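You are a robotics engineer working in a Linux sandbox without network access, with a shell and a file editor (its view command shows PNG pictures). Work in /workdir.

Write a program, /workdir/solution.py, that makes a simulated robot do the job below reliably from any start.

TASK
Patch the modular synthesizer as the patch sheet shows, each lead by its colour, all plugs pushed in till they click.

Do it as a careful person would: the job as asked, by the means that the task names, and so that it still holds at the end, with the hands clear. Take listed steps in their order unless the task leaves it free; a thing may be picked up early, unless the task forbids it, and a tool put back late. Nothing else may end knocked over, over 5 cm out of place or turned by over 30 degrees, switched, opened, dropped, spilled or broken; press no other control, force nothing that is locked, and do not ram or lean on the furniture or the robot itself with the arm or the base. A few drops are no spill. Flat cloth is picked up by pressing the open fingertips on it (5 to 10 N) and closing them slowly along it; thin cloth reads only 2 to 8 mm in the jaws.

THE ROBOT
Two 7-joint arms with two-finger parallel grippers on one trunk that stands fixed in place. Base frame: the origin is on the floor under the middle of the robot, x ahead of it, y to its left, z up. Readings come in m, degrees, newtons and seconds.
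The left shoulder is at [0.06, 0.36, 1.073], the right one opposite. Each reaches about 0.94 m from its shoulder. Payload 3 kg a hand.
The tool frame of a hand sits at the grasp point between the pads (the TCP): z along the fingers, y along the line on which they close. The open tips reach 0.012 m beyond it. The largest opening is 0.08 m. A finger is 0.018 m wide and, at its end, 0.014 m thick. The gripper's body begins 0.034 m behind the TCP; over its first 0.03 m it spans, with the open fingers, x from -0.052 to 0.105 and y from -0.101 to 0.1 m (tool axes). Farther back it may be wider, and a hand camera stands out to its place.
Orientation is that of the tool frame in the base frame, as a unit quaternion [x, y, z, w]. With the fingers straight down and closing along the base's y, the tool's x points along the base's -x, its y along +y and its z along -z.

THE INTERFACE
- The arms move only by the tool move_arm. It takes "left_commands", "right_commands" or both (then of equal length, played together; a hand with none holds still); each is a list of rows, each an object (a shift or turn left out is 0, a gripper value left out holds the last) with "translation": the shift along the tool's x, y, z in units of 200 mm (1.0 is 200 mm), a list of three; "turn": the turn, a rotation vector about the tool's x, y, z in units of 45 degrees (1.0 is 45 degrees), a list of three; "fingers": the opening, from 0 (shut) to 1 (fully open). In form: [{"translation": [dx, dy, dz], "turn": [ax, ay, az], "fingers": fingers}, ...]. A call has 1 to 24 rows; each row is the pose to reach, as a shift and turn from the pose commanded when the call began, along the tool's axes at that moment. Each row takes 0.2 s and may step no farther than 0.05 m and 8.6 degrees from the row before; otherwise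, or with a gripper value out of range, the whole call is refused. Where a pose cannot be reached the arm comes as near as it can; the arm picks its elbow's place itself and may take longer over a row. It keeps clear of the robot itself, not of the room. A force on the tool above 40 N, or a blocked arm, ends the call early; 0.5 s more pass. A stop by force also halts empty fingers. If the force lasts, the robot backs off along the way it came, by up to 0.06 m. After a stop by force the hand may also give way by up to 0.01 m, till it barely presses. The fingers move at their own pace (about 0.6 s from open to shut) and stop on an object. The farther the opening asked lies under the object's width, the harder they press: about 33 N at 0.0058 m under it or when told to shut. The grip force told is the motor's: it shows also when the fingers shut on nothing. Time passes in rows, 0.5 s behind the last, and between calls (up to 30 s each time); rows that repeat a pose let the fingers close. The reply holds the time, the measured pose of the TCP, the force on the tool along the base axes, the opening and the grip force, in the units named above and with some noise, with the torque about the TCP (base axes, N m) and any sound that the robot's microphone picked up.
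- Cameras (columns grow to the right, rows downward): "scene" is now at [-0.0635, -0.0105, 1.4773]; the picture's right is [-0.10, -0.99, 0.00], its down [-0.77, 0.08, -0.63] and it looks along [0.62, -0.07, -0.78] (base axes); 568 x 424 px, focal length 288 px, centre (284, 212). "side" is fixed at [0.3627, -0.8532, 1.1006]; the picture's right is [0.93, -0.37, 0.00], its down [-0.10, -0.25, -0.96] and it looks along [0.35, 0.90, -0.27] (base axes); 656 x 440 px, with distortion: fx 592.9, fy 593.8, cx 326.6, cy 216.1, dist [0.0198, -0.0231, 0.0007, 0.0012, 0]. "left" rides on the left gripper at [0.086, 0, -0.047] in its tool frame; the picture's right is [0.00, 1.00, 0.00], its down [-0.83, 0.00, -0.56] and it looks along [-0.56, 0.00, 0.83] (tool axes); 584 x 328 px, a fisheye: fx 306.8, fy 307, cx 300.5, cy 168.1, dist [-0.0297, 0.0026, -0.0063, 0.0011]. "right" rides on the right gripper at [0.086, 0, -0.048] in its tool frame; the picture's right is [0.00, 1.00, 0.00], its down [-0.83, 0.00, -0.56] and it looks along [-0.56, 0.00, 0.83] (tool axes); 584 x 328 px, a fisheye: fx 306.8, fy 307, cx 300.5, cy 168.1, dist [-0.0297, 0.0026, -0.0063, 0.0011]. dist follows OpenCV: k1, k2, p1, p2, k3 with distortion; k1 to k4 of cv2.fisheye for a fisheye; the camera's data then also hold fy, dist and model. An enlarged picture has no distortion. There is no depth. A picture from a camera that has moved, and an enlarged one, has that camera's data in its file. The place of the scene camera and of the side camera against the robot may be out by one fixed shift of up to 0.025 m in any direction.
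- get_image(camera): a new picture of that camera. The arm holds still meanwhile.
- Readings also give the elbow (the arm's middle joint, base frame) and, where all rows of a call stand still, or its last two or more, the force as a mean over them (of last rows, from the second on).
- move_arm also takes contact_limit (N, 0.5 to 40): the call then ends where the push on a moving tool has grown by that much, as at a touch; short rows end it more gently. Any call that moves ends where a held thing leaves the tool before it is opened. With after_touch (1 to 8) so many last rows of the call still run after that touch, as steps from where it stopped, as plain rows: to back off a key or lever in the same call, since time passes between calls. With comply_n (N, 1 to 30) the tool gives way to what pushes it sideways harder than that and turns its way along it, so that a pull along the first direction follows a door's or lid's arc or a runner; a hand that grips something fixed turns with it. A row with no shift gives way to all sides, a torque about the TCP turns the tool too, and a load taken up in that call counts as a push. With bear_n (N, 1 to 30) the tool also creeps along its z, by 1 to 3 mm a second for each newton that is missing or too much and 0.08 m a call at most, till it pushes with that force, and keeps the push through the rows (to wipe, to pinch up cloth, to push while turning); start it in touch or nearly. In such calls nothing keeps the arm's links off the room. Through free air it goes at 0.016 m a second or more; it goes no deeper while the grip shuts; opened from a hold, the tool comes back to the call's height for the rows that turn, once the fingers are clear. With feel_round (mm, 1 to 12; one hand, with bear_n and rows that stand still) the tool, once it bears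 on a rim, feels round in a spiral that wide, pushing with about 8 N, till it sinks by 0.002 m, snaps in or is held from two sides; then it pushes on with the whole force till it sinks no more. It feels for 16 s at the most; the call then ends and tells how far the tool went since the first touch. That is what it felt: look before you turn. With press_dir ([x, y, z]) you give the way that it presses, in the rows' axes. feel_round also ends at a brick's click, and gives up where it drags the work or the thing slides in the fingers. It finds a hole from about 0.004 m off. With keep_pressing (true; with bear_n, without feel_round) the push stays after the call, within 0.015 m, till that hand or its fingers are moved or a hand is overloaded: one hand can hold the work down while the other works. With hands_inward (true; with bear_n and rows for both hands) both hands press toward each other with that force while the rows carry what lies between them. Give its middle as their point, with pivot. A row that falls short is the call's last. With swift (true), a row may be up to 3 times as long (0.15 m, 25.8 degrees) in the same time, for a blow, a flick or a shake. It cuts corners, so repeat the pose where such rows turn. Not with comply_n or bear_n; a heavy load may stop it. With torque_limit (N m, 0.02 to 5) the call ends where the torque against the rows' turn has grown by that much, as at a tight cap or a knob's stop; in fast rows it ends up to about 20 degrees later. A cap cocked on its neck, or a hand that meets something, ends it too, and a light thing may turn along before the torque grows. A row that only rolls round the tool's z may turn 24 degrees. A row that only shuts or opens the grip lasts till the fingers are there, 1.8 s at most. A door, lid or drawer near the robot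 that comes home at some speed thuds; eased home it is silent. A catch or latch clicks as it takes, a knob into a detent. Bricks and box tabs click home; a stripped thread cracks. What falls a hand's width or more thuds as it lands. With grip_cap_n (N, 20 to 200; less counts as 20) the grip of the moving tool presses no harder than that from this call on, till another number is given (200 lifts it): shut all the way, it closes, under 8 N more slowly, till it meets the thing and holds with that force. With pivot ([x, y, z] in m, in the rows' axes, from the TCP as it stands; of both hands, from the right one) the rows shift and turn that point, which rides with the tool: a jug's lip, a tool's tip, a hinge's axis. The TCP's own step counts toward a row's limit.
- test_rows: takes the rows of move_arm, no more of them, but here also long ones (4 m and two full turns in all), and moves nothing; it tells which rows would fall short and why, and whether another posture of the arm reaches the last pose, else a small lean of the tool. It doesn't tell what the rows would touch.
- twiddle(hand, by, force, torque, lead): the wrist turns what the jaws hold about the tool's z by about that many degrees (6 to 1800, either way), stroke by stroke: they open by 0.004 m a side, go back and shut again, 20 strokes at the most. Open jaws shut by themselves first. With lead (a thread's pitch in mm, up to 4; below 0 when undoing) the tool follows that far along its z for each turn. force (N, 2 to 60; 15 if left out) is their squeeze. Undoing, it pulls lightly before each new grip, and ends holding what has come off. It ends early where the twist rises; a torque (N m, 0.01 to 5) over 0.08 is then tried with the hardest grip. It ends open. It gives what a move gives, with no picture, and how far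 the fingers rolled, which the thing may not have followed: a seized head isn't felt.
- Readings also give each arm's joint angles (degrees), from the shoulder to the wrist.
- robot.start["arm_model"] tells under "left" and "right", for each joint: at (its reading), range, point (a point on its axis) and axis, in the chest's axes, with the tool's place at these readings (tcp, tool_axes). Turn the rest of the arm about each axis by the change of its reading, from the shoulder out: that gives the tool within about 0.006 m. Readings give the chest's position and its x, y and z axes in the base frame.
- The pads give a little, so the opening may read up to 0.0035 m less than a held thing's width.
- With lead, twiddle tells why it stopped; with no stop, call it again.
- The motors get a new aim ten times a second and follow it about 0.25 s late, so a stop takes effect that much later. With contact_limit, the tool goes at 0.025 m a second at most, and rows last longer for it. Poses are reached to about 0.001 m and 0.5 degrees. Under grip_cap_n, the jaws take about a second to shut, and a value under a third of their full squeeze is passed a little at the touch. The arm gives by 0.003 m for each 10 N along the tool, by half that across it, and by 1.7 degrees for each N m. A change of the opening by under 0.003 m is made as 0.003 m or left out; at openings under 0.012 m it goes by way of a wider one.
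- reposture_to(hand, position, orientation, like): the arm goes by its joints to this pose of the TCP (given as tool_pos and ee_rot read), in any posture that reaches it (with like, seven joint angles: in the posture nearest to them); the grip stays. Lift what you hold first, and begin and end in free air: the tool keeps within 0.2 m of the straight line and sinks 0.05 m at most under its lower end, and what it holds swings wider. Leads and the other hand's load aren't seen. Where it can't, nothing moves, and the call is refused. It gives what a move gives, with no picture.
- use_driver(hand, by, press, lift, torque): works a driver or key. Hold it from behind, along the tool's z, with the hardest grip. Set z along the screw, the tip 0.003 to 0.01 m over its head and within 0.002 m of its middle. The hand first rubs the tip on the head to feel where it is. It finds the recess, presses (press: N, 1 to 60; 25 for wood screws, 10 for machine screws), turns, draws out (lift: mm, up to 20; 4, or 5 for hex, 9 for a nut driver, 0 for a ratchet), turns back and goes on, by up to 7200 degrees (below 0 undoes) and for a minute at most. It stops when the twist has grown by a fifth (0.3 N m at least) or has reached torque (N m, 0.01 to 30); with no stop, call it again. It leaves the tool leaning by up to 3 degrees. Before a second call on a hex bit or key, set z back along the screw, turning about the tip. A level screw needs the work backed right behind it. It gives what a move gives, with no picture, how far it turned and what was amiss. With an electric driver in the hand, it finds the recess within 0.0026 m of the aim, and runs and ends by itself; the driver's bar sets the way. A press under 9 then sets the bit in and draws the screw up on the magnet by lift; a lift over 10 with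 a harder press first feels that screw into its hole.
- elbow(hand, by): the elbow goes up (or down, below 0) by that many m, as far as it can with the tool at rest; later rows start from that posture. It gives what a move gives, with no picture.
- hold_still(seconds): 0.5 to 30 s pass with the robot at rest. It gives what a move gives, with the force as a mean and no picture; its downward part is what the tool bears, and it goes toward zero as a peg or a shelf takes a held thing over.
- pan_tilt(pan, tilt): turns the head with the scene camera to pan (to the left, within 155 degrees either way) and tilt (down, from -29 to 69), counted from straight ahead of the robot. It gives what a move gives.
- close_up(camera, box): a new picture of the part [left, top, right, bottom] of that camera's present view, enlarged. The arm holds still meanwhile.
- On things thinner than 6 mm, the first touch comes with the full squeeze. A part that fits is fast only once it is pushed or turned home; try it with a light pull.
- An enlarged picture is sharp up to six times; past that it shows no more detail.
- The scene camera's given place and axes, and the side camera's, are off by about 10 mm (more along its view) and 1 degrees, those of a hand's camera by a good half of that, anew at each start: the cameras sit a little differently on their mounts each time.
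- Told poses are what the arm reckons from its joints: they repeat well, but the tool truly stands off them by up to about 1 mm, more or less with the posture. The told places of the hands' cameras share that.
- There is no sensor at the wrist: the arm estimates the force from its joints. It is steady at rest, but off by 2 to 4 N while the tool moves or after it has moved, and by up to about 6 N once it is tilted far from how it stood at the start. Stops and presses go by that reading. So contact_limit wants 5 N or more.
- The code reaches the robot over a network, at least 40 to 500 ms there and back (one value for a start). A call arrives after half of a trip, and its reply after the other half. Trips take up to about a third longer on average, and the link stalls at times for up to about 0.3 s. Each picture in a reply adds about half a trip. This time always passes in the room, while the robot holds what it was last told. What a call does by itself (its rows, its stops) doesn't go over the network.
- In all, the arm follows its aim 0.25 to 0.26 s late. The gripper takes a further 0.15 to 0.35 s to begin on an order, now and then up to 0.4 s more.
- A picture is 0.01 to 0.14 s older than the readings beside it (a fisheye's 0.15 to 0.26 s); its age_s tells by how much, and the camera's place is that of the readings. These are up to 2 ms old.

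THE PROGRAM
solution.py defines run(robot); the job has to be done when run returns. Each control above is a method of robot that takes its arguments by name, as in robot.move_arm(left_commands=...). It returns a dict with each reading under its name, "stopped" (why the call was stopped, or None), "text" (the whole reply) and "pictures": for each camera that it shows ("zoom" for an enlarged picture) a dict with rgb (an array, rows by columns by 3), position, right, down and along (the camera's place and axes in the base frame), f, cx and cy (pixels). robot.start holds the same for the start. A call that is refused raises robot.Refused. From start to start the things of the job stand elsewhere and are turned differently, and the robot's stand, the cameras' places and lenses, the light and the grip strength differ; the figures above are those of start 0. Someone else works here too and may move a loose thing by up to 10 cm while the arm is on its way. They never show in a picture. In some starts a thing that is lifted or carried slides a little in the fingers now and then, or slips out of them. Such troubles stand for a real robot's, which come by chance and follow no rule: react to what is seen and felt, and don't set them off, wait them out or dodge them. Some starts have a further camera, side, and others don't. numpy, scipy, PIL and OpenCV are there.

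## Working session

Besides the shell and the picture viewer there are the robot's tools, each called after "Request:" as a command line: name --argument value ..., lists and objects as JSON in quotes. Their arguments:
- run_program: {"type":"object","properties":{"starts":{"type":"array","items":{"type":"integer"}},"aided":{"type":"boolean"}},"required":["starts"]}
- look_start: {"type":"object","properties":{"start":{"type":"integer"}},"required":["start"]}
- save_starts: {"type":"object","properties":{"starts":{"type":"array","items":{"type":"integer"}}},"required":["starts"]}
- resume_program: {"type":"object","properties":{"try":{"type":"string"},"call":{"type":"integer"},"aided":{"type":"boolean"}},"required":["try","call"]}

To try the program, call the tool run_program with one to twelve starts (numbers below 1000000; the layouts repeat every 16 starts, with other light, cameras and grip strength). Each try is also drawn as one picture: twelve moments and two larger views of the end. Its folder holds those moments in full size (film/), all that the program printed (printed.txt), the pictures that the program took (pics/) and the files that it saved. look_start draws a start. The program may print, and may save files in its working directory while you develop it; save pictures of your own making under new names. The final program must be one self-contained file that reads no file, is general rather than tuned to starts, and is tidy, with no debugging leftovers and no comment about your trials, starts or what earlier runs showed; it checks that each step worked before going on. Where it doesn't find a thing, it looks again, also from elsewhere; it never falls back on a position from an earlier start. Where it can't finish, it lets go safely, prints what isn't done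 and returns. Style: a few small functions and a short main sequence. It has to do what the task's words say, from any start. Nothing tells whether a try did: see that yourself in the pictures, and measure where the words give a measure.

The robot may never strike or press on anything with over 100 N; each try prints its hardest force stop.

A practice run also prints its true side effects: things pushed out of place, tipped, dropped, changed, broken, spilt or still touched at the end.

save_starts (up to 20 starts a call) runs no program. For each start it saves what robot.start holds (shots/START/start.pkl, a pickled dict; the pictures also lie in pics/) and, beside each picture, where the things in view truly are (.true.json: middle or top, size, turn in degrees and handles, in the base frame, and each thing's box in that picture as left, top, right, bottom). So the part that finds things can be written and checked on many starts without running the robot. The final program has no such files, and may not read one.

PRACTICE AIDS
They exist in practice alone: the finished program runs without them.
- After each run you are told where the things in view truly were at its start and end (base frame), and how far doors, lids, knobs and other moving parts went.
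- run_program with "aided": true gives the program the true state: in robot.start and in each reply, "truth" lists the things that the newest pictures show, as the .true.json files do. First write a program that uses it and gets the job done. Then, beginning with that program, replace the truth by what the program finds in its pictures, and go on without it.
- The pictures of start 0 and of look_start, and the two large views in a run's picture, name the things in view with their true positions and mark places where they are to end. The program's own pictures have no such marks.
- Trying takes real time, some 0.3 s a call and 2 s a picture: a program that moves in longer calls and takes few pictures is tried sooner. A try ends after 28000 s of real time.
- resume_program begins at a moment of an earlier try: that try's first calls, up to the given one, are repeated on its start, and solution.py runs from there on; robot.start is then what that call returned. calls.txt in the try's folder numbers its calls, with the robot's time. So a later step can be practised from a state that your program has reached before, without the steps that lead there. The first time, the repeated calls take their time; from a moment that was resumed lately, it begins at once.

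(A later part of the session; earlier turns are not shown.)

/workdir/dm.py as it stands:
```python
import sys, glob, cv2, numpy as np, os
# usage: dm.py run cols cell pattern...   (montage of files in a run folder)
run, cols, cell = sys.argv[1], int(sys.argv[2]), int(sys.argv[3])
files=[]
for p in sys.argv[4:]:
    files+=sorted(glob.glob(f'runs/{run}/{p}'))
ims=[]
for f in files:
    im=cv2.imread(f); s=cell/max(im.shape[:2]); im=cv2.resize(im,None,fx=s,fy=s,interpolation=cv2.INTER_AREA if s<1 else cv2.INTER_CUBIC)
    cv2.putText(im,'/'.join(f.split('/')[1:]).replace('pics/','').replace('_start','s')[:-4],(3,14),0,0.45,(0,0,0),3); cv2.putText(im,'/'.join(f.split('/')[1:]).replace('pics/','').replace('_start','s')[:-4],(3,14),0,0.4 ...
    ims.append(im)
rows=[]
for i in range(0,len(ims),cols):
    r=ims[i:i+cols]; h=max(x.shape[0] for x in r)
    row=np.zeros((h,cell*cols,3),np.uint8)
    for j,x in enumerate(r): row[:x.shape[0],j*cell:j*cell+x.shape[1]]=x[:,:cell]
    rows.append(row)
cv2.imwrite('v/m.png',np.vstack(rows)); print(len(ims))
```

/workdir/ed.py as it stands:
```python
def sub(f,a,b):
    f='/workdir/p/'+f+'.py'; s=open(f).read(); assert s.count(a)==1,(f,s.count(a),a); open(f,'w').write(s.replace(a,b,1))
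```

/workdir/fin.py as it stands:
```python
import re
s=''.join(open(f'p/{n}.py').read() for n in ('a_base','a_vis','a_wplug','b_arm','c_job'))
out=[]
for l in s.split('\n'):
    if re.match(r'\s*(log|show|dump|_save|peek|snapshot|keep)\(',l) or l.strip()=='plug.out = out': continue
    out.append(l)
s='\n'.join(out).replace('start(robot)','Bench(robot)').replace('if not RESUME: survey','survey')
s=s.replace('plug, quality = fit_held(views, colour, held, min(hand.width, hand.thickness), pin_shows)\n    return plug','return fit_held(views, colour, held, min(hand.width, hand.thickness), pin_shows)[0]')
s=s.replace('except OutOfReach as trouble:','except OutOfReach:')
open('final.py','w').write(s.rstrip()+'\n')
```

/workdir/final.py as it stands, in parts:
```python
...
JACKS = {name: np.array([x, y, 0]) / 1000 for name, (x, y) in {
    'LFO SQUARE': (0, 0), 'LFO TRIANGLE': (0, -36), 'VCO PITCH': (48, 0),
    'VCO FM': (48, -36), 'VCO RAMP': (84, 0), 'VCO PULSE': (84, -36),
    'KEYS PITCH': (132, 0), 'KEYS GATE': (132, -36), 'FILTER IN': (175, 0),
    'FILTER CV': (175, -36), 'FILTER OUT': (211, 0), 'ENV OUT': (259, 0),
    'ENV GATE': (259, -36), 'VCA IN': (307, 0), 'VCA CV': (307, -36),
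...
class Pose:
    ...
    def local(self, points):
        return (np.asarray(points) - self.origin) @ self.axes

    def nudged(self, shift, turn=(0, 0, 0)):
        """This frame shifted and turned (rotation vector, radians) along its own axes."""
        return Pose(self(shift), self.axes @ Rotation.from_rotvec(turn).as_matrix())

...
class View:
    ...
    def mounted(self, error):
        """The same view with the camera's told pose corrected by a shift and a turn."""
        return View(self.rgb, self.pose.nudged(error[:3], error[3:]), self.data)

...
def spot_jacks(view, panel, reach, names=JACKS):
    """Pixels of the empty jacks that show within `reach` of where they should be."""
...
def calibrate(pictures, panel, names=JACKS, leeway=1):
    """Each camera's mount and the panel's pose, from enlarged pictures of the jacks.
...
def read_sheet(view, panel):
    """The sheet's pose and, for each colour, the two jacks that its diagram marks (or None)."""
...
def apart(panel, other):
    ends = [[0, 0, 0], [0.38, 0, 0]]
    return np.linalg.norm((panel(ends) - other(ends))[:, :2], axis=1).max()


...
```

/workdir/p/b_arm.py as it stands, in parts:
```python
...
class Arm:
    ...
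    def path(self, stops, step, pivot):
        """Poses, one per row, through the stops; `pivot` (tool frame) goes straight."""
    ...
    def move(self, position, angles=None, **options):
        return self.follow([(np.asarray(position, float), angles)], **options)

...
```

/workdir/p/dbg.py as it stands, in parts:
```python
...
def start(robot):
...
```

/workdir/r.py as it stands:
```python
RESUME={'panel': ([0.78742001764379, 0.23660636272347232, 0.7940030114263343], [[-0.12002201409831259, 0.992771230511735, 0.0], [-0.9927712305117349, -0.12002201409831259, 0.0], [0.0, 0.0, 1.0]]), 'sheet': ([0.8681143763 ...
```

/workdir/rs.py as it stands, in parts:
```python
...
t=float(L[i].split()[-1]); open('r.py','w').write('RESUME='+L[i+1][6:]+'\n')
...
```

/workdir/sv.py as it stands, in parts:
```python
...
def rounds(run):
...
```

View /workdir/v/m.png

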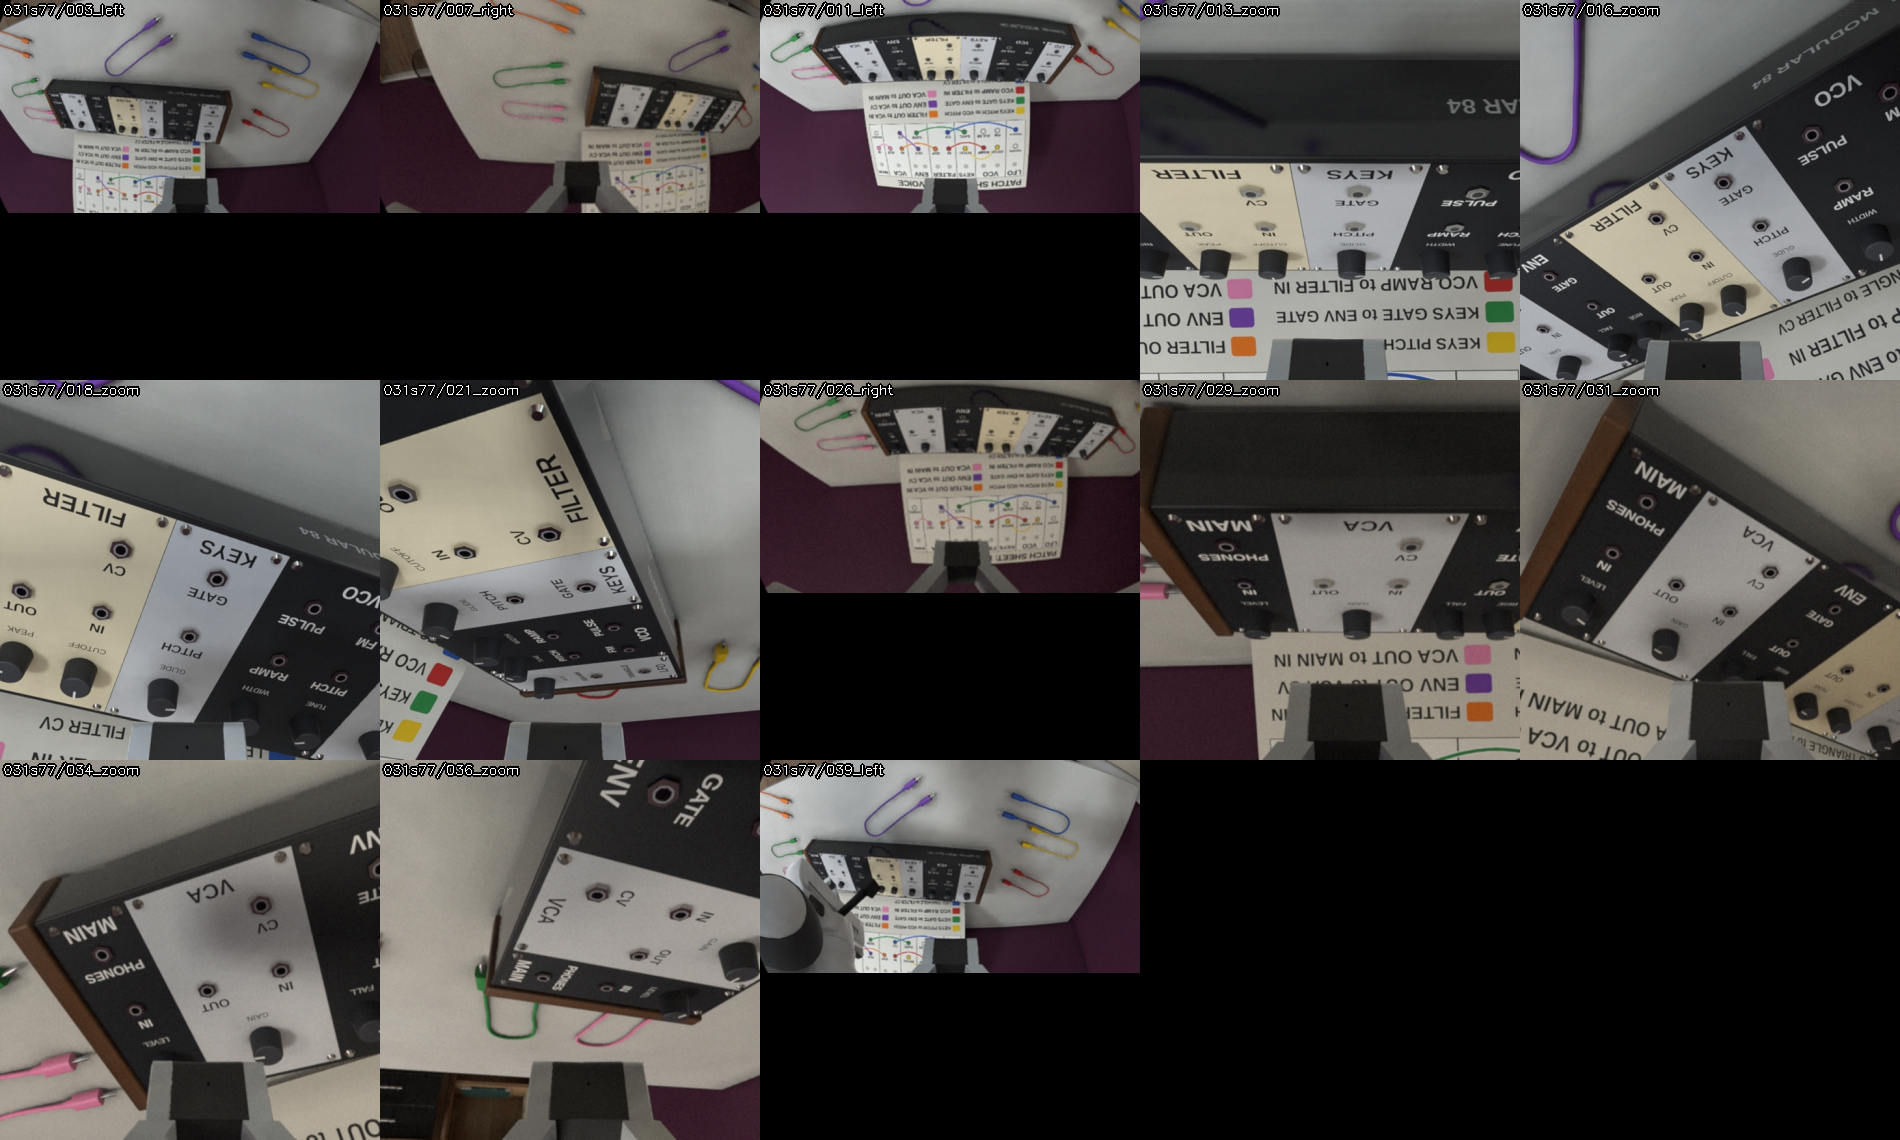

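```bash
cd /workdir && nproc && cat > sv2.py <<'E'
import sv,sys,glob,os,pickle,numpy as np
from multiprocessing import Pool
S=sv.S
def one(run):
    import cv2; cv2.setNumThreads(1)
    try:
        found,pics,sheets=next(sv.rounds(run))
    except Exception as e:
        return run,None
    score,panel=max(found,key=lambda t:t[0])
    mounts,pose,counts,errors=S.calibrate(pics,panel)
    m2,pose2,c2,e2=S.calibrate(pics,pose)
    return run,([pose2.local(f[1]([0.19,0,0]))[:2]*1000-[190,0] for f in found],[round(f[0],2) for f in found],counts,c2,m2.ravel(),np.percentile(np.abs(e2),85))
if __name__=='__main__':
    runs=[os.path.basename(d) for p in sys.argv[1:] for d in sorted(glob.glob('runs/'+p))]
    for run,r in Pool(4).imap(one,runs):
        if r: print(run,np.round(r[0]).ravel(),r[1],r[2],r[3] if r[3]!=r[2] else '',np.round(r[4]*1000).astype(int),round(r[5],2))
E
time python3 sv2.py '031_*' '030_*' '028_*' '024_*'
```

```text
2
031_start76 [ 5. -5. 13. -9.] [0.91, 0.87] [7, 9, 7, 11, 6, 9, 6, 7]  [ 6  4  2  2 -6  5  2  5 -7 -1 -6  4] 0.16
031_start77 [ -0.   2.   6. -14.] [0.89, 0.9] [0, 3, 0, 0, 6, 9, 5, 6] [7, 10, 8, 9, 6, 9, 5, 6] [  3  -4  -6  -2  -3  -1   0   5  -6 -16 -17  -2] 0.18
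031_start78 [-5. -5. -2. -1.] [0.88, 0.91] [6, 9, 6, 7, 6, 8, 8, 10]  [  1  -1   1  -6 -10   3  -1   1  -7   5 -11   1] 0.22
031_start79 [  2.  -3.   1. -18.] [0.86, 0.89] [0, 10, 2, 4, 7, 9, 7, 6] [7, 10, 7, 9, 7, 9, 7, 6] [  3   0   1  -1  -2   4   0  10   2   1 -12  12] 0.12
031_start80 [ 5.  0.  0. 12.] [0.89, 0.88] [6, 9, 6, 8, 6, 9, 6, 6]  [ 1  0  9  6 -5 -6  4 -5  2 11 -3 -3] 0.18
031_start81 [ 8.  1. -7. -2.] [0.91, 0.88] [6, 9, 8, 10, 5, 8, 5, 5]  [ 7  1  2  1 -2 10 -5  3 10 14  7 -2] 0.22
031_start82 [ 3.  4.  3. -1.] [0.91, 0.92] [5, 9, 6, 12, 6, 8, 10]  [-2 -4 -4  3  6 -2  3 -1  2  3 -5  4] 0.1
031_start83 [ -4. -10.   3.   2.] [0.9, 0.91] [6, 10, 7, 8, 6, 9, 6, 8]  [ 0  5  5  4 -8 -6  0  1 -9 13 -8  2] 0.25
031_start84 [ 8. -7.  5. -1.] [0.89, 0.86] [6, 9, 6, 8, 6, 10, 7, 10]  [ 11   2  -4  -1   7  -4  -1   1 -10   1   3  -9] 0.14
031_start85 [ 1.  0. 11. -0.] [0.88, 0.91] [6, 10, 7, 8, 5, 9, 6, 8]  [ 0  0  7  8 -5 -7  6  0  6  4 13 -6] 0.11
031_start86 [ 7. 11. 11.  7.] [0.9, 0.91] [6, 9, 7, 10, 6, 10, 7, 10]  [ 2 -6  0 12 -1 -1  6 -3 -9  9  5 -1] 0.15
031_start87 [ 0.  1.  5. -1.] [0.89, 0.92] [6, 9, 7, 8, 6, 9, 7, 7]  [-2  2  8 13 -6  2  1 -2 -3  0  3  4] 0.22
030_start64 [1. 5. 5. 0.] [0.89, 0.93] [6, 11, 8, 8, 6, 9, 6, 7]  [-2 -1 -1  6  3 11  4 -4 -2 -1 -3  4] 0.13
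030_start65 [-8. -6. 11. -9.] [0.87, 0.81] [6, 10, 7, 10, 7, 9, 7, 7]  [ -7  -3   0 -13   3  -8  -2   2  -6  -6   9  10] 0.09
030_start66 [14. -9. 11. -3.] [0.92, 0.92] [5, 10, 6, 10, 5, 8, 5, 7]  [10  2  9 -4  4  4  6  3  3 25  1 13] 0.3
030_start67 [ 4. -8.  6. -5.] [0.88, 0.91] [7, 11, 8, 7, 5, 9, 6, 7]  [  6  -1   0 -10   4 -13   0   0  -2 -10   2  -8] 0.25
030_start68 [-6.  2. -5.  8.] [0.92, 0.92] [6, 9, 6, 11, 5, 10, 6, 10]  [ -4   0   2   0  -9  10   0  -7  -8   2 -14   5] 0.15
030_start69 [ 3. -1. -8.  2.] [0.89, 0.91] [6, 9, 6, 7, 6, 9, 6, 8]  [ -1  -4  10 -13  -2  -5  -3   1  -1   7 -15   0] 0.24
030_start70 [-5. -5. 12.  1.] [0.9, 0.88] [6, 9, 6, 7, 6, 10, 7, 10]  [-3  2 -3  4  3 -7  5 -1 -7  1  8  0] 0.21
030_start71 [-6.  6.  7.  4.] [0.87, 0.89] [7, 10, 7, 10, 7, 9, 7, 7]  [-1 -3 -7  2 -8  3 -4 -5 -9 -5  9 -6] 0.24
030_start72 [ 1. -4.  5. -5.] [0.91, 0.92] [5, 8, 6, 8, 6, 8, 7, 8]  [ 1  0  8  3 -3 -7 -1  5 -7 11 -4 -2] 0.18
030_start73 [ 9.  1. -4. -3.] [0.82, 0.9] [6, 8, 7, 10, 6, 8, 6, 7]  [ 3 -4 19 -7 -4 13 -4  4  9  5  4 -7] 0.17
030_start74 [ -8. -14.   8.  -5.] [0.85, 0.92] [6, 10, 6, 9, 6, 8, 5, 7]  [ -3   2   3 -18  -4  -4   2   2  -2   4   3   7] 0.19
030_start75 [ 2. -5. -0.  3.] [0.9, 0.93] [6, 9, 6, 8, 6, 7, 6, 8]  [ 2  1  5 -7  0  1 -2 -4  2 -5  2 -5] 0.17
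028_start44 [-2. -1. -3. -5.] [0.83, 0.92] [7, 11, 8, 9, 6, 8, 5, 7]  [ 2  0 -8  2 -3 -1 -6 -1  4 -3 -2  6] 0.16
028_start45 [-5. -9.  8. -7.] [0.88, 0.86] [7, 10, 8, 9, 6, 9, 7, 7]  [-1  2 -1 -4 -4  5 -7  4 -5  4 13 -1] 0.38
028_start46 [ 6.  1.  4. -5.] [0.87, 0.91] [6, 9, 6, 8, 6, 10, 8, 10]  [-4 -3 11 -6  5  4  1  2 -4 -1 -4 -8] 0.13
028_start47 [ -9.  -5.   8. -11.] [0.85, 0.86] [8, 10, 8, 10, 7, 9, 7, 7]  [ -1   3  -1   0  -6  -4   1   4  -6 -11  -3  -4] 0.16
028_start49 [-3. -2.  3.  0.] [0.93, 0.93] [6, 10, 7, 8, 6, 8, 6, 7]  [-1  0  1  4 -3 -9  2  0 -4  3 -6 -4] 0.19
028_start54 [  8. -12.  -3.  -2.] [0.93, 0.93] [6, 10, 6, 7, 6, 10, 7, 10]  [  3   0   7 -10  12 -15  -6   0  -3  -2   1  -6] 0.13
028_start55 [-1.  1.  6.  4.] [0.86, 0.93] [6, 10, 7, 10, 6, 9, 7, 7]  [ 4  1 -9  2 -2  3  5 -4 -6 -1 -5 -7] 0.14
028_start58 [-5.  1.  9. -6.] [0.82, 0.9] [6, 10, 7, 8, 6, 9, 5, 7]  [  0   2 -12  13  -3  -9   0   6  -1  13  10   3] 0.27
028_start59 [ -4. -14.  13.  -2.] [0.91, 0.85] [7, 11, 6, 7, 6, 10, 7, 8]  [ -5   2   9 -11   8 -11   8   1 -15   0  -5   1] 0.15
028_start61 [-5. 12. 16. -5.] [0.93, 0.89] [5, 9, 7, 9, 5, 8, 7, 7]  [  0  -8  -3   5 -13  -1   6   1  -4  -6   2  -1] 0.15
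028_start62 [ 2.  2.  2. -3.] [0.9, 0.87] [6, 9, 6, 8, 4, 8, 6, 10]  [ 0  0  4  6 -1  7  5 -2 16 -2  1  6] 0.14
028_start63 [ 4.  1.  4. -2.] [0.91, 0.9] [7, 9, 7, 10, 6, 8, 7, 7]  [ 2  1  3 12 -3 -1  0  2 -5  7 -7  4] 0.14
024_start32 [ 2. -1.  1.  8.] [0.92, 0.89] [6, 9, 6, 8, 6, 9, 6, 12]  [  2   0   1   4   5  -7   0  -2   3   7   8 -10] 0.15
024_start33 [ -3.   2.   3. -10.] [0.9, 0.93] [3, 3, 6, 4, 6, 9, 5, 6] [6, 9, 7, 10, 6, 9, 5, 4] [ -7  -7   7  -6   2  -7   1   2   6 -23  -6 -12] 0.25
024_start34 [  0.  -5.  10. -12.] [0.85, 0.93] [5, 10, 6, 12, 6, 9, 5, 7]  [ -1   0  -5  -4   2   2   8   2   2 -16 -10   1] 0.22
024_start35 [ -3. -10.   8.  -7.] [0.82, 0.88] [7, 11, 8, 8, 5, 9, 7, 7]  [  6   5   0  -5  -6  -6   2   0  -6 -16  -1  -6] 0.21
024_start36 [ 7.  1. -1. 11.] [0.92, 0.92] [6, 9, 7, 8, 5, 9, 6, 10]  [ 6 -1  3  1 -4  7  1 -9 -4  0 -6  0] 0.13
024_start37 [-6.  9. -0.  3.] [0.85, 0.93] [7, 10, 6, 8, 6, 9, 6, 8]  [  3  -4 -16   4  -7   2  -1  -3  -3   3  -3  -1] 0.14
024_start38 [-9. -4.  6. -2.] [0.89, 0.91] [7, 11, 8, 8, 7, 10, 8, 7]  [-4  0 -1  0 -5 -3  3 -1 -7 -6 -4 -1] 0.13
024_start39 [ 1.  2. -0. -6.] [0.91, 0.92] [6, 10, 7, 10, 7, 9, 7, 7]  [  0  -2   1   7   1 -14  -2   6  -6   2  -2 -10] 0.24
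024_start40 [ 2. -4. 10.  3.] [0.9, 0.91] [4, 9, 5, 11, 5, 8, 6, 7]  [  0   1  -2  -6   9  17  -1  -2 -11  -1   8 -11] 0.21
024_start41 [ 0.  0. 13. -9.] [0.88, 0.86] [7, 10, 8, 9, 6, 9, 7, 8]  [ 0  1 -7  3  3 15  0  2 -4 -6  6  3] 0.18
024_start42 [14. -3. -3.  8.] [0.91, 0.87] [7, 8, 8, 9, 5, 8, 5, 6]  [10 -3  4 -6  6 -4  5 -4  8 14 -3  6] 0.15
024_start43 [ -1. -11.  10.   3.] [0.9, 0.92] [6, 9, 6, 7, 6, 9, 6, 8]  [ -6   5  14   2   4  -6   4  -4  -6  -2   4 -10] 0.24
real	1m8.252s
user	1m57.873s
sys	0m16.548s
```

```bash
cd /workdir && python3 - <<'E'
from ed import sub
sub('a_vis', '''def jack_errors(view, panel, spotted):''', '''def spot_pattern(view, panel, reach, names):
    """Like `spot_jacks` for any reach: the most jacks that agree on one shift, the smallest at a tie."""
    steps = 0.012 * np.arange(-int(reach / 0.012), int(reach / 0.012) + 1)
    shifts = sorted(product(steps, steps, [0]), key=np.linalg.norm)
    return max((spot_jacks(view, panel.nudged(shift), min(reach, 0.009), names) for shift in shifts), key=len)


def jack_errors(view, panel, spotted):''')
sub('a_vis', "def calibrate(pictures, panel, names=JACKS, leeway=1):", "def calibrate(pictures, panel, names=JACKS, doubt=0.03, leeway=1):")
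sub('a_vis', """    The rough height is kept unless the pictures speak clearly against it. With little
    leeway the mounts stay as they are, too.
""", """    The rough place may be out by `doubt`. The rough height is kept unless the pictures
    speak clearly against it. With little leeway the mounts stay as they are, too.
""")
sub('a_vis', "((0.016, 3), (0.005, 1), (0.002, 0.3))", "((doubt, 3), (0.005, 1), (0.002, 0.3))")
sub('a_vis', "(hand, view, spot_jacks(view.mounted(mounts[hand]), pose, reach, names))", "(hand, view, spot_pattern(view.mounted(mounts[hand]), pose, reach, names))")
sub('c_job', "bench.free_jacks, leeway=0.002)", "bench.free_jacks, doubt=0.016, leeway=0.002)")
E
python3 fin.py; awk 'length>120' final.py; cat > sv3.py <<'E'
import sv,sys,glob,os,time,zlib,numpy as np
from multiprocessing import Pool
S=sv.S
def ok(counts,errors): return not(len(counts)<6 or sorted(counts)[1]<3 or np.percentile(np.abs(errors),85)>0.7)
def one(run):
    import cv2; cv2.setNumThreads(1)
    try: found,pics,sheets=next(sv.rounds(run))
    except Exception as e: return run,None
    score,panel=max(found,key=lambda t:t[0]); t=time.time()
    mounts,pose,counts,errors=S.calibrate(pics,panel); t=time.time()-t
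    rng=np.random.default_rng(zlib.crc32(run.encode())); out=[]
    for r in (0.022,):
        a=rng.uniform(0,6.28); m2,p2,c2,e2=S.calibrate(pics,pose.nudged([r*np.cos(a),r*np.sin(a),0],[0,0,rng.normal()*0.015]))
        out.append((ok(c2,e2),round(S.apart(p2,pose)*1000,1),sum(c2)-sum(counts)))
    return run,(ok(counts,errors),counts,round(np.percentile(np.abs(errors),85),2),round(t,1),out,[bool(S.read_sheet(v.mounted(m),pose)[1]) for v,m in zip(sheets,mounts)])
if __name__=='__main__':
    runs=[os.path.basename(d) for p in sys.argv[1:] for d in sorted(glob.glob('runs/'+p))]
    for run,r in Pool(2).imap(one,runs):
        if r: print(run,*r,flush=True)
E
time python3 sv3.py '031_*' '030_*' '028_*' '024_*' | sed 's/np.float64//g'
```

```text
031_start76 True [7, 9, 7, 11, 6, 9, 6, 7] 0.16 4.7 [(True, (0.0), 0)] [True, True]
031_start77 True [7, 10, 8, 9, 6, 9, 5, 6] 0.18 4.5 [(True, (0.0), 0)] [True, True]
031_start78 True [6, 9, 6, 7, 6, 8, 8, 10] 0.22 4.2 [(True, (0.0), 0)] [True, True]
031_start79 True [7, 10, 7, 9, 7, 9, 7, 6] 0.12 5.1 [(True, (0.0), 0)] [True, True]
031_start80 True [6, 9, 6, 8, 6, 9, 6, 6] 0.18 4.9 [(True, (0.0), 0)] [True, True]
031_start81 True [6, 9, 8, 10, 5, 8, 5, 5] 0.22 4.9 [(True, (0.0), 0)] [True, True]
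031_start82 True [5, 9, 6, 12, 6, 8, 10] 0.1 5.2 [(True, (0.0), 0)] [True, True]
031_start83 True [6, 10, 7, 8, 6, 9, 6, 8] 0.25 4.7 [(True, (0.0), 0)] [True, True]
031_start84 True [6, 9, 6, 8, 6, 10, 7, 10] 0.14 5.9 [(True, (0.0), 0)] [True, True]
031_start85 True [6, 10, 7, 8, 5, 9, 6, 8] 0.11 4.2 [(True, (0.0), 0)] [True, True]
031_start86 True [6, 9, 7, 10, 6, 10, 7, 10] 0.15 5.6 [(True, (0.0), 0)] [True, True]
031_start87 True [6, 9, 7, 8, 6, 9, 7, 7] 0.22 5.2 [(True, (0.0), 0)] [True, True]
030_start64 True [6, 11, 8, 8, 6, 9, 6, 7] 0.13 5.5 [(True, (0.0), 0)] [True, True]
030_start65 True [6, 10, 7, 10, 7, 9, 7, 7] 0.1 3.9 [(True, (0.0), 0)] [True, True]
030_start66 True [5, 10, 6, 10, 5, 8, 5, 7] 0.3 5.9 [(True, (0.0), 0)] [True, True]
030_start67 True [7, 11, 8, 7, 5, 9, 6, 7] 0.25 5.0 [(True, (0.0), 0)] [True, True]
030_start68 True [6, 9, 6, 11, 5, 10, 6, 10] 0.15 5.2 [(True, (0.0), 0)] [True, True]
030_start69 True [6, 9, 6, 7, 6, 9, 6, 8] 0.24 4.9 [(True, (0.0), 0)] [True, True]
030_start70 True [6, 9, 6, 7, 6, 10, 7, 10] 0.21 3.2 [(True, (0.0), 0)] [True, True]
030_start71 True [7, 10, 7, 10, 7, 9, 7, 7] 0.24 3.4 [(True, (0.0), 0)] [True, True]
030_start72 True [5, 8, 6, 8, 6, 8, 7, 8] 0.18 3.8 [(True, (0.0), 0)] [True, True]
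030_start73 True [6, 8, 7, 10, 6, 8, 6, 7] 0.17 5.4 [(True, (0.0), 0)] [True, True]
030_start74 True [6, 10, 6, 9, 6, 8, 5, 7] 0.19 2.9 [(True, (0.0), 0)] [True, True]
030_start75 True [6, 9, 6, 8, 6, 7, 6, 8] 0.17 3.0 [(True, (0.0), 0)] [True, True]
028_start44 True [7, 11, 8, 9, 6, 8, 5, 7] 0.16 3.2 [(True, (0.0), 0)] [True, True]
028_start45 True [7, 10, 8, 9, 6, 9, 7, 7] 0.38 3.8 [(True, (0.0), 0)] [True, True]
028_start46 True [6, 9, 6, 8, 6, 10, 8, 10] 0.12 3.2 [(True, (0.0), 0)] [True, True]
028_start47 True [8, 10, 8, 10, 7, 9, 7, 7] 0.16 4.9 [(True, (0.0), 0)] [True, True]
028_start49 True [6, 10, 7, 8, 6, 8, 6, 7] 0.19 3.0 [(True, (0.0), 0)] [True, True]
028_start54 True [6, 10, 6, 7, 6, 10, 7, 10] 0.13 3.0 [(True, (0.0), 0)] [True, True]
028_start55 True [6, 10, 7, 10, 6, 9, 7, 7] 0.14 4.9 [(True, (0.0), 0)] [True, True]
028_start58 True [6, 10, 7, 8, 6, 9, 5, 7] 0.29 2.9 [(True, (0.0), 0)] [True, True]
028_start59 True [7, 11, 6, 7, 6, 10, 7, 8] 0.15 2.9 [(True, (0.0), 0)] [True, True]
028_start61 True [5, 9, 7, 9, 5, 8, 7, 7] 0.15 3.0 [(True, (0.0), 0)] [True, True]
028_start62 True [6, 9, 6, 8, 4, 8, 6, 10] 0.14 4.0 [(True, (0.0), 0)] [True, True]
028_start63 True [7, 9, 7, 10, 6, 8, 7, 7] 0.14 4.1 [(True, (0.0), 0)] [True, True]
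024_start32 True [6, 9, 6, 8, 6, 9, 6, 12] 0.15 5.1 [(True, (0.0), 0)] [True, True]
024_start33 True [6, 9, 7, 9, 6, 9, 5, 4] 0.25 5.0 [(True, (0.4), -2)] [True, True]
024_start34 True [5, 10, 6, 12, 6, 9, 5, 7] 0.22 5.3 [(True, (0.0), 0)] [True, True]
024_start35 True [7, 11, 8, 8, 5, 9, 7, 7] 0.21 4.8 [(True, (0.0), 0)] [True, True]
024_start36 True [6, 9, 7, 8, 5, 9, 6, 10] 0.14 5.5 [(True, (0.0), 0)] [True, True]
024_start37 True [7, 10, 6, 8, 6, 9, 6, 8] 0.14 4.1 [(True, (0.0), 0)] [True, True]
024_start38 True [7, 11, 8, 8, 7, 10, 8, 7] 0.14 3.2 [(True, (0.0), 0)] [True, True]
024_start39 True [6, 10, 7, 10, 7, 9, 7, 7] 0.24 3.2 [(True, (0.0), 0)] [True, True]
024_start40 True [4, 9, 5, 11, 5, 8, 6, 7] 0.21 5.2 [(True, (0.0), 0)] [True, True]
024_start41 True [7, 10, 8, 9, 6, 9, 7, 8] 0.18 4.3 [(True, (0.0), 0)] [True, True]
024_start42 True [7, 8, 8, 9, 5, 8, 5, 6] 0.15 4.6 [(False, (2.1), -29)] [True, True]
024_start43 True [6, 9, 6, 7, 6, 9, 6, 8] 0.24 4.0 [(True, (0.0), 0)] [True, True]
real	4m53.213s
user	9m29.297s
sys	0m8.558s
```

```bash
cd /workdir && python3 - <<'E'
from ed import sub
sub('c_job', """        found = []
        for hand in bench.hands:
            hand.move([ahead""", """        found = []
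        for hand in sorted(bench.hands, key=lambda hand: hand.position[1] * hand.side):  # the inner one first
            hand.move([ahead""")
E
ls runs/031_start86/film; python3 - <<'E'
import re
for run in ('031_start86','031_start76'):
    L=[l.split() for l in open(f'/workdir/runs/{run}/calls.txt')]
    print(run, len(L), L[100])
    s=''.join({'move_arm':'m','get_image':'I','close_up':'z','reposture_to':'R','test_rows':'t'}.get(l[3],'?') for l in L if len(l)>3)
    for i in range(0,len(s),130): print(i+1,L[i][1],s[i:i+130])
E
```

```text
00_0s.png
01_47s.png
02_126s.png
03_199s.png
04_398s.png
05_614s.png
06_850s.png
07_1067s.png
08_1486s.png
09_1845s.png
10_2398s.png
11_2549s.png
031_start86 1299 ['101', '178.8', 's', 'move_arm']
1 1.9 mIImIIRmImzmzmzmzmRmImzmzmzmzmRRmItmzmztmmmmmRmzzmmmmmmmmzzRmmmmzzmmmmmmzmmRmIRtmzmztmmmmmRmzzmmmmmmmmzzmRmmmmzzmmmmmmzmmRmmzmRmmz
131 236.8 mRmItmzmztmmmmmRmzzmmmmmmmmzzRmmmmzzmmmmmmzmmRmItmzmztmmmmmRmzzmmmmmmmmzzmRmmmmzzmmmmmmzmmzmzmRRmItmzmztmmmmmRmzzmmmmmmmmzzRmmmmzz
261 475.1 mmmmmmzmmRmIRtmzmztmmmmmRmzzmmmmmmmmzzmRmmmzzmmmmmmzmmRmmzmRmmzmRmItmzmztmmmmmRmzzmmmmmmmmzzRmmmmzzmmmmmzmmmmmmzmmRmItmzmztmmmmmRm
391 720.8 zzmmmmmmmmzzmRmmmmzzmmmmmmzmmzmRmItmzmztmmmmmRmzzmmmmmmmmzzRmmmmzzmmmmmmzmmRmItmzmztmmmmmRmzzmmmmmmmmzzmRmmmzzmmmmmzmmmmmmzmmzmRmI
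521 960.3 tmzmztmmmmmmIImIIRmzmRmzmzmzmRmItmzmztmmmmmmIImIIRmzmRmzmzmzmRmItmzmztmmmmmmIImIIRmzmRmzmzmzmRmItmzmztmmmmmmIImIIRmzmRmzmzmzmRmItm
651 1240.6 zmztmmmmmmIImIIRmzmRmzmzmzmRmItmzmztmmmmmmIImIIRmzmRmzmzmzmRmItmzmztmmmmmmIImIIRmzmRmzmzmzmRmItmzmztmmmmmmIImIIRmzmRmzmzmzmRmItmzm
781 1518.0 ztmmmmmmIImIIRmzmRmzmzmzmRmItmzmztmmmmmmIImIIRmzmRmzmzmzmRmItmzmztmmmmmmIImIIRmzmRmzmzmzmRmItmzmztmmmmmmIImIIRmzmRmzmzmzmRmItmzmzt
911 1794.2 mmmmmmIImIIRmzmRmzmzmzmRmItmzmztmmmmmmIImIIRmzmRmzmzmzmRRmItmzmztmmmmmRmzzmmmmmmmmzzRmmmmzzmmmmmmzmmRmIRtmzmztmmmmmRmzzmmmmmmmmzzm
1041 2065.7 RmmmmzzmmmmmzmmmmmmzmmRmmzmRmmzmRmItmzmztmmmmmmIImIIRmzmRmzmzmzmRmItmzmztmmmmmmIImIIRmzmRmzmzmzmRmItmzmztmmmmmmmmIImIIRmzmRmzmzmzm
1171 2327.1 RmItmzmztmmmmmRmzzmmmmmmmmzzRmmmmzzmmmmmzmmmmmmzmmRmItmzmztmmmmmRmzzmmmmmmmmzzmRmmmzzmmmmmzmmmmmmzmmzmzmRmmzmRmmzmzmzmzmzmzmzmmmR
031_start76 894 ['101', '184.6', 's', 'move_arm']
1 1.4 mIImIIRmImzmzmzmzmRmImzmzmzmzmRRmItmzmztmmmmmRmzzmmmmmmmmzzRmmmmzzmmmmmmzmmRmItmzmztmmmmmRmzzmmmmmmmmzzmRmmmmzzmmmmmmzmmzmzmRRmItm
131 240.0 zmztmmmmmRmzzmmmmmmmmzzRmmmmzzmmmmmmzmmRmItmzmztmmmmmRmzzmmmmmmmmzzmRmmmmzzmmmmmmzmmRmmzmRmmzmRRmItmzmztmmmmmRmzzmmmmmmmmzzRmmmmzz
261 495.7 mmmmmmzmmRmItmzmztmmmmmRmzzmmmmmmmmzzmRmmmzzmmmmmmzmmzmzmRRmItmzmztmmmmmRmzzmmmmmmmmzzRmmmmzzmmmmmmzmmRmItmzmztmmmmmRmzzmmmmmmmmzz
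391 742.7 mRmmmmzzmmmmmmzmmzmRmItmzmztmmmmmRmzzmmmmmmmmzzRmmmmzzmmmmmmzmmRmItmzmztmmmmmRmzzmmmmmmmmzzmRmmmzzmmmmzmmmmmmzmmzmRmItmzmzmRRmItmz
521 996.8 mztmmmmmmmIImIIRmzmRmzmRmmzmRmmzmRmItmzmzmRRmItmzmzmRRmIRmIRtmzmztmmmmmmIImIIRmzmRmzmRmmzmRmmzmRmItmzmzmRRmItmzmztmmmmmmIImIIRmzmR
651 1303.4 mzmRmmzmRmmzmRmItmzmztmmmmmRmzzmmmmmmmmzzRmmmmzzmmmmmzmmmmmmzmmRmIRtmzmztmmmmmRmzzmmmmmmmmzzmRmmmmzzmmmmmmzmmzmRmmzmRRmItmzmztmmmm
781 1553.0 mRmzzmmmmmmmmzzRmmmmzzmmmmmzmmmmmmzmmRmItmzmztmmmmmRmzzmmmmmmmmzzmRmmmmzzmmmmmmzmmzmzmzmzmzmRmmzmzmzmRmmzmRmmzmmmR
```

View /workdir/runs/031_start86/film.png

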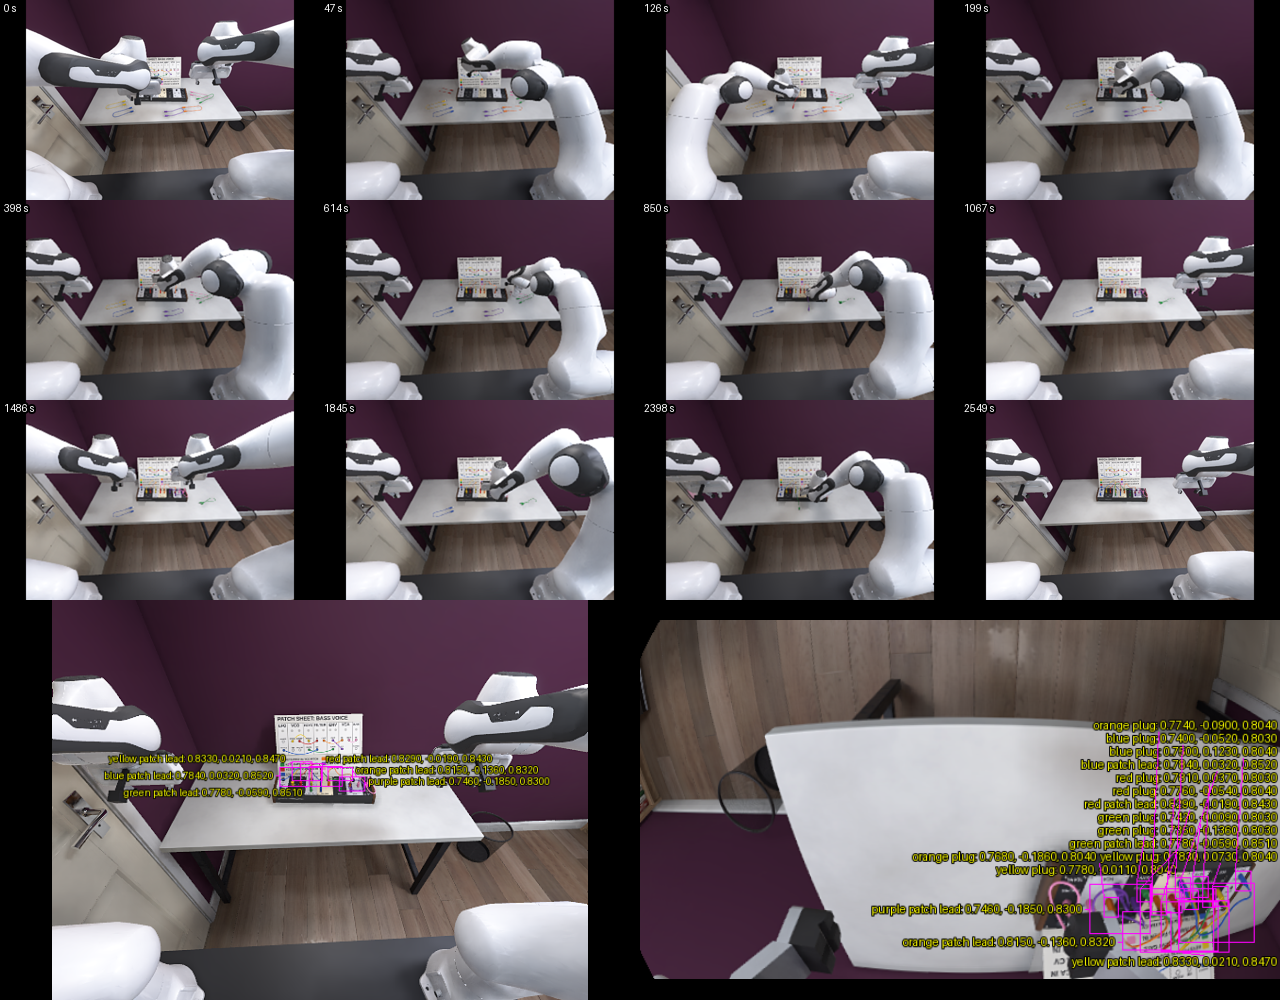

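```bash
cd /workdir && python3 - <<'E'
import glob,os,shutil
run='031_start86'
fs=sorted(glob.glob(f'runs/{run}/pics/*.png'),key=lambda f:int(os.path.basename(f).split('_')[0])); fs=[f for f in fs if '/000_' not in f]
L=[l.split() for l in open(f'runs/{run}/calls.txt')]
pc=[int(l[0]) for l in L if l[3] in('get_image','close_up')]
print(len(fs),len(pc))
m=dict(zip(pc,fs)); s=''.join({'move_arm':'m','get_image':'I','close_up':'z','reposture_to':'R','test_rows':'t'}.get(l[3],'?') for l in L)
import re
idx=[x.start()+1 for x in re.finditer('tmzmzt',s) if x.start()>515]
print(idx); print(' '.join('pics/'+os.path.basename(m[i+4]) for i in idx))
open('v/list.txt','w').write(' '.join('pics/'+os.path.basename(m[i+4]) for i in idx))
E
python3 dm.py 031_start86 6 310 $(cat v/list.txt)
```

```text
366 366
[521, 553, 585, 617, 649, 681, 713, 745, 777, 809, 841, 873, 905, 937, 970, 1015, 1076, 1108, 1140, 1174, 1224]
pics/581_zoom.png pics/614_zoom.png pics/647_zoom.png pics/680_zoom.png pics/713_zoom.png pics/746_zoom.png pics/779_zoom.png pics/812_zoom.png pics/845_zoom.png pics/878_zoom.png pics/911_zoom.png pics/943_zoom.png pics/976_zoom.png pics/1009_zoom.png pics/1042_zoom.png pics/1088_zoom.png pics/1150_zoom.png pics/1183_zoom.png pics/1215_zoom.png pics/1250_zoom.png pics/1301_zoom.png
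21
```

View /workdir/v/m.png

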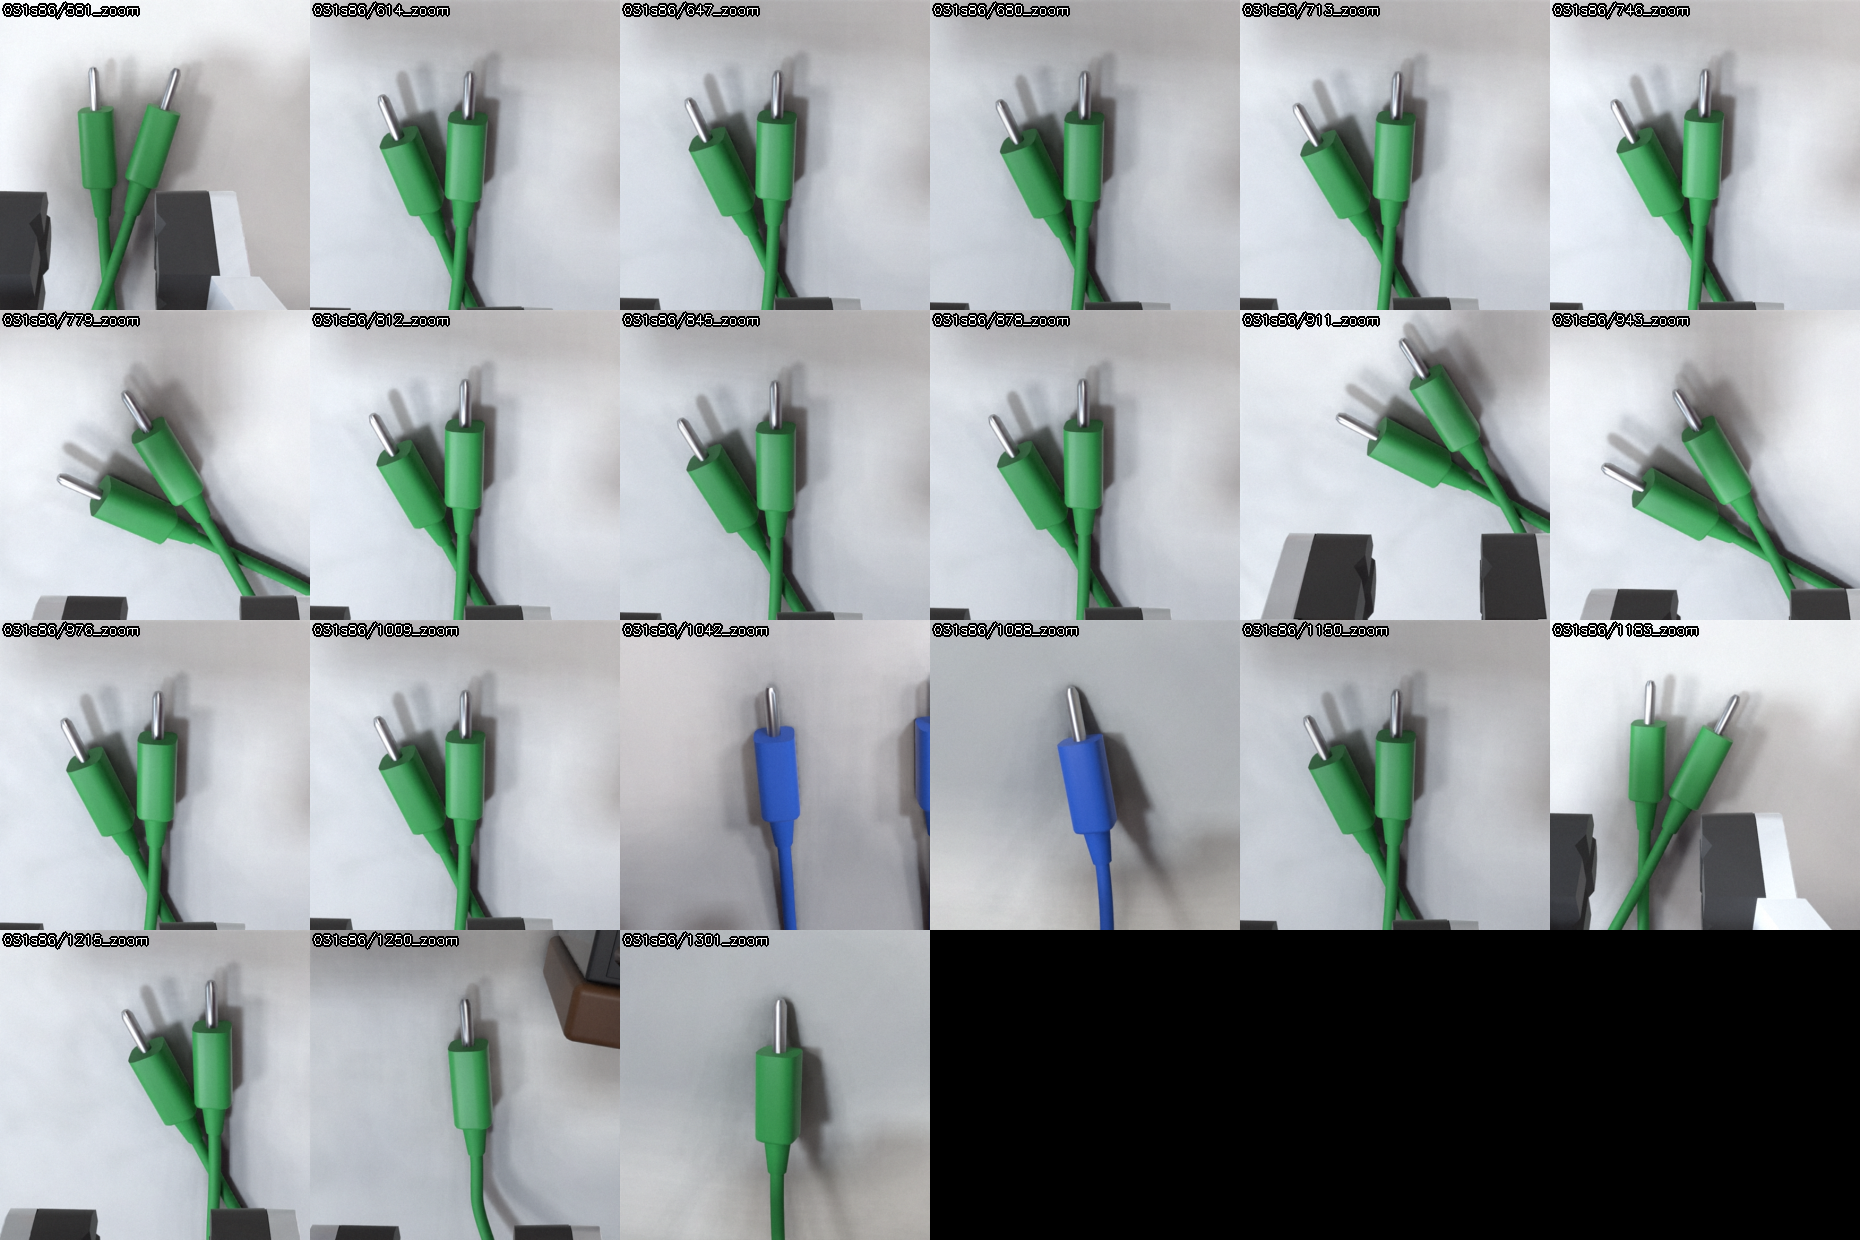

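```bash
cd /workdir && cat rs.py; cat > rs2.py <<'E'
# r.py for a run of the debug-free build:  rs2.py RUN colours-that-are-in...
import sys,sv,numpy as np
S=sv.S
found,pics,sheets=next(sv.rounds(sys.argv[1]))
score,panel=max(found,key=lambda t:t[0]); mounts,pose,counts,errors=S.calibrate(pics,panel)
sheet,patch=S.read_sheet(sheets[0].mounted(mounts[0]),pose)
gains=[np.median((v.rgb*255/np.maximum(v.data['rgb'],1)).reshape(-1,3),0).tolist() for v in sheets]
P=lambda p:(p.origin.tolist(),p.axes.tolist())
st=dict(panel=P(pose),sheet=P(sheet),patch=patch,seated={n:0 for c in sys.argv[2:] for n in patch[c]},hands=[(m.tolist(),g,[]) for m,g in zip(mounts,gains)])
open('r.py','w').write('RESUME='+repr(st)+'\n'); print(counts,gains)
E
python3 - <<'E'
import glob,os,re
run='031_start76'
fs=sorted(glob.glob(f'/workdir/runs/{run}/pics/*.png'),key=lambda f:int(os.path.basename(f).split('_')[0])); fs=[f for f in fs if '/000_' not in f]
L=[l.split() for l in open(f'/workdir/runs/{run}/calls.txt')]
pc=[int(l[0]) for l in L if l[3] in('get_image','close_up')]
m=dict(zip(pc,fs)); s=''.join({'move_arm':'m','get_image':'I','close_up':'z','reposture_to':'R','test_rows':'t'}.get(l[3],'?') for l in L)
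idx=[x.start()+1 for x in re.finditer('tmzmz',s) if 500<x.start()<700]
print(idx)
open('/workdir/v/list.txt','w').write(' '.join('pics/'+os.path.basename(m[i+4]) for i in idx))
E
python3 dm.py 031_start76 5 300 $(cat v/list.txt)
```

```text
import sys,re
# rs.py RUN 'pink MAIN IN' [nth] : writes r.py with the state at that attempt; prints the call number
L=open(f'runs/{sys.argv[1]}/log.txt').read().split('\n')
i=[k for k,l in enumerate(L) if l.startswith('===== '+sys.argv[2])][int(sys.argv[3]) if len(sys.argv)>3 else 0]
t=float(L[i].split()[-1]); open('r.py','w').write('RESUME='+L[i+1][6:]+'\n')
print(L[i], 'call', [l for l in open(f'runs/{sys.argv[1]}/calls.txt') if 'hold_still' in l and abs(float(l.split()[1])-t)<0.3])
[508, 518, 557, 567, 581, 619, 629, 667]
8
```

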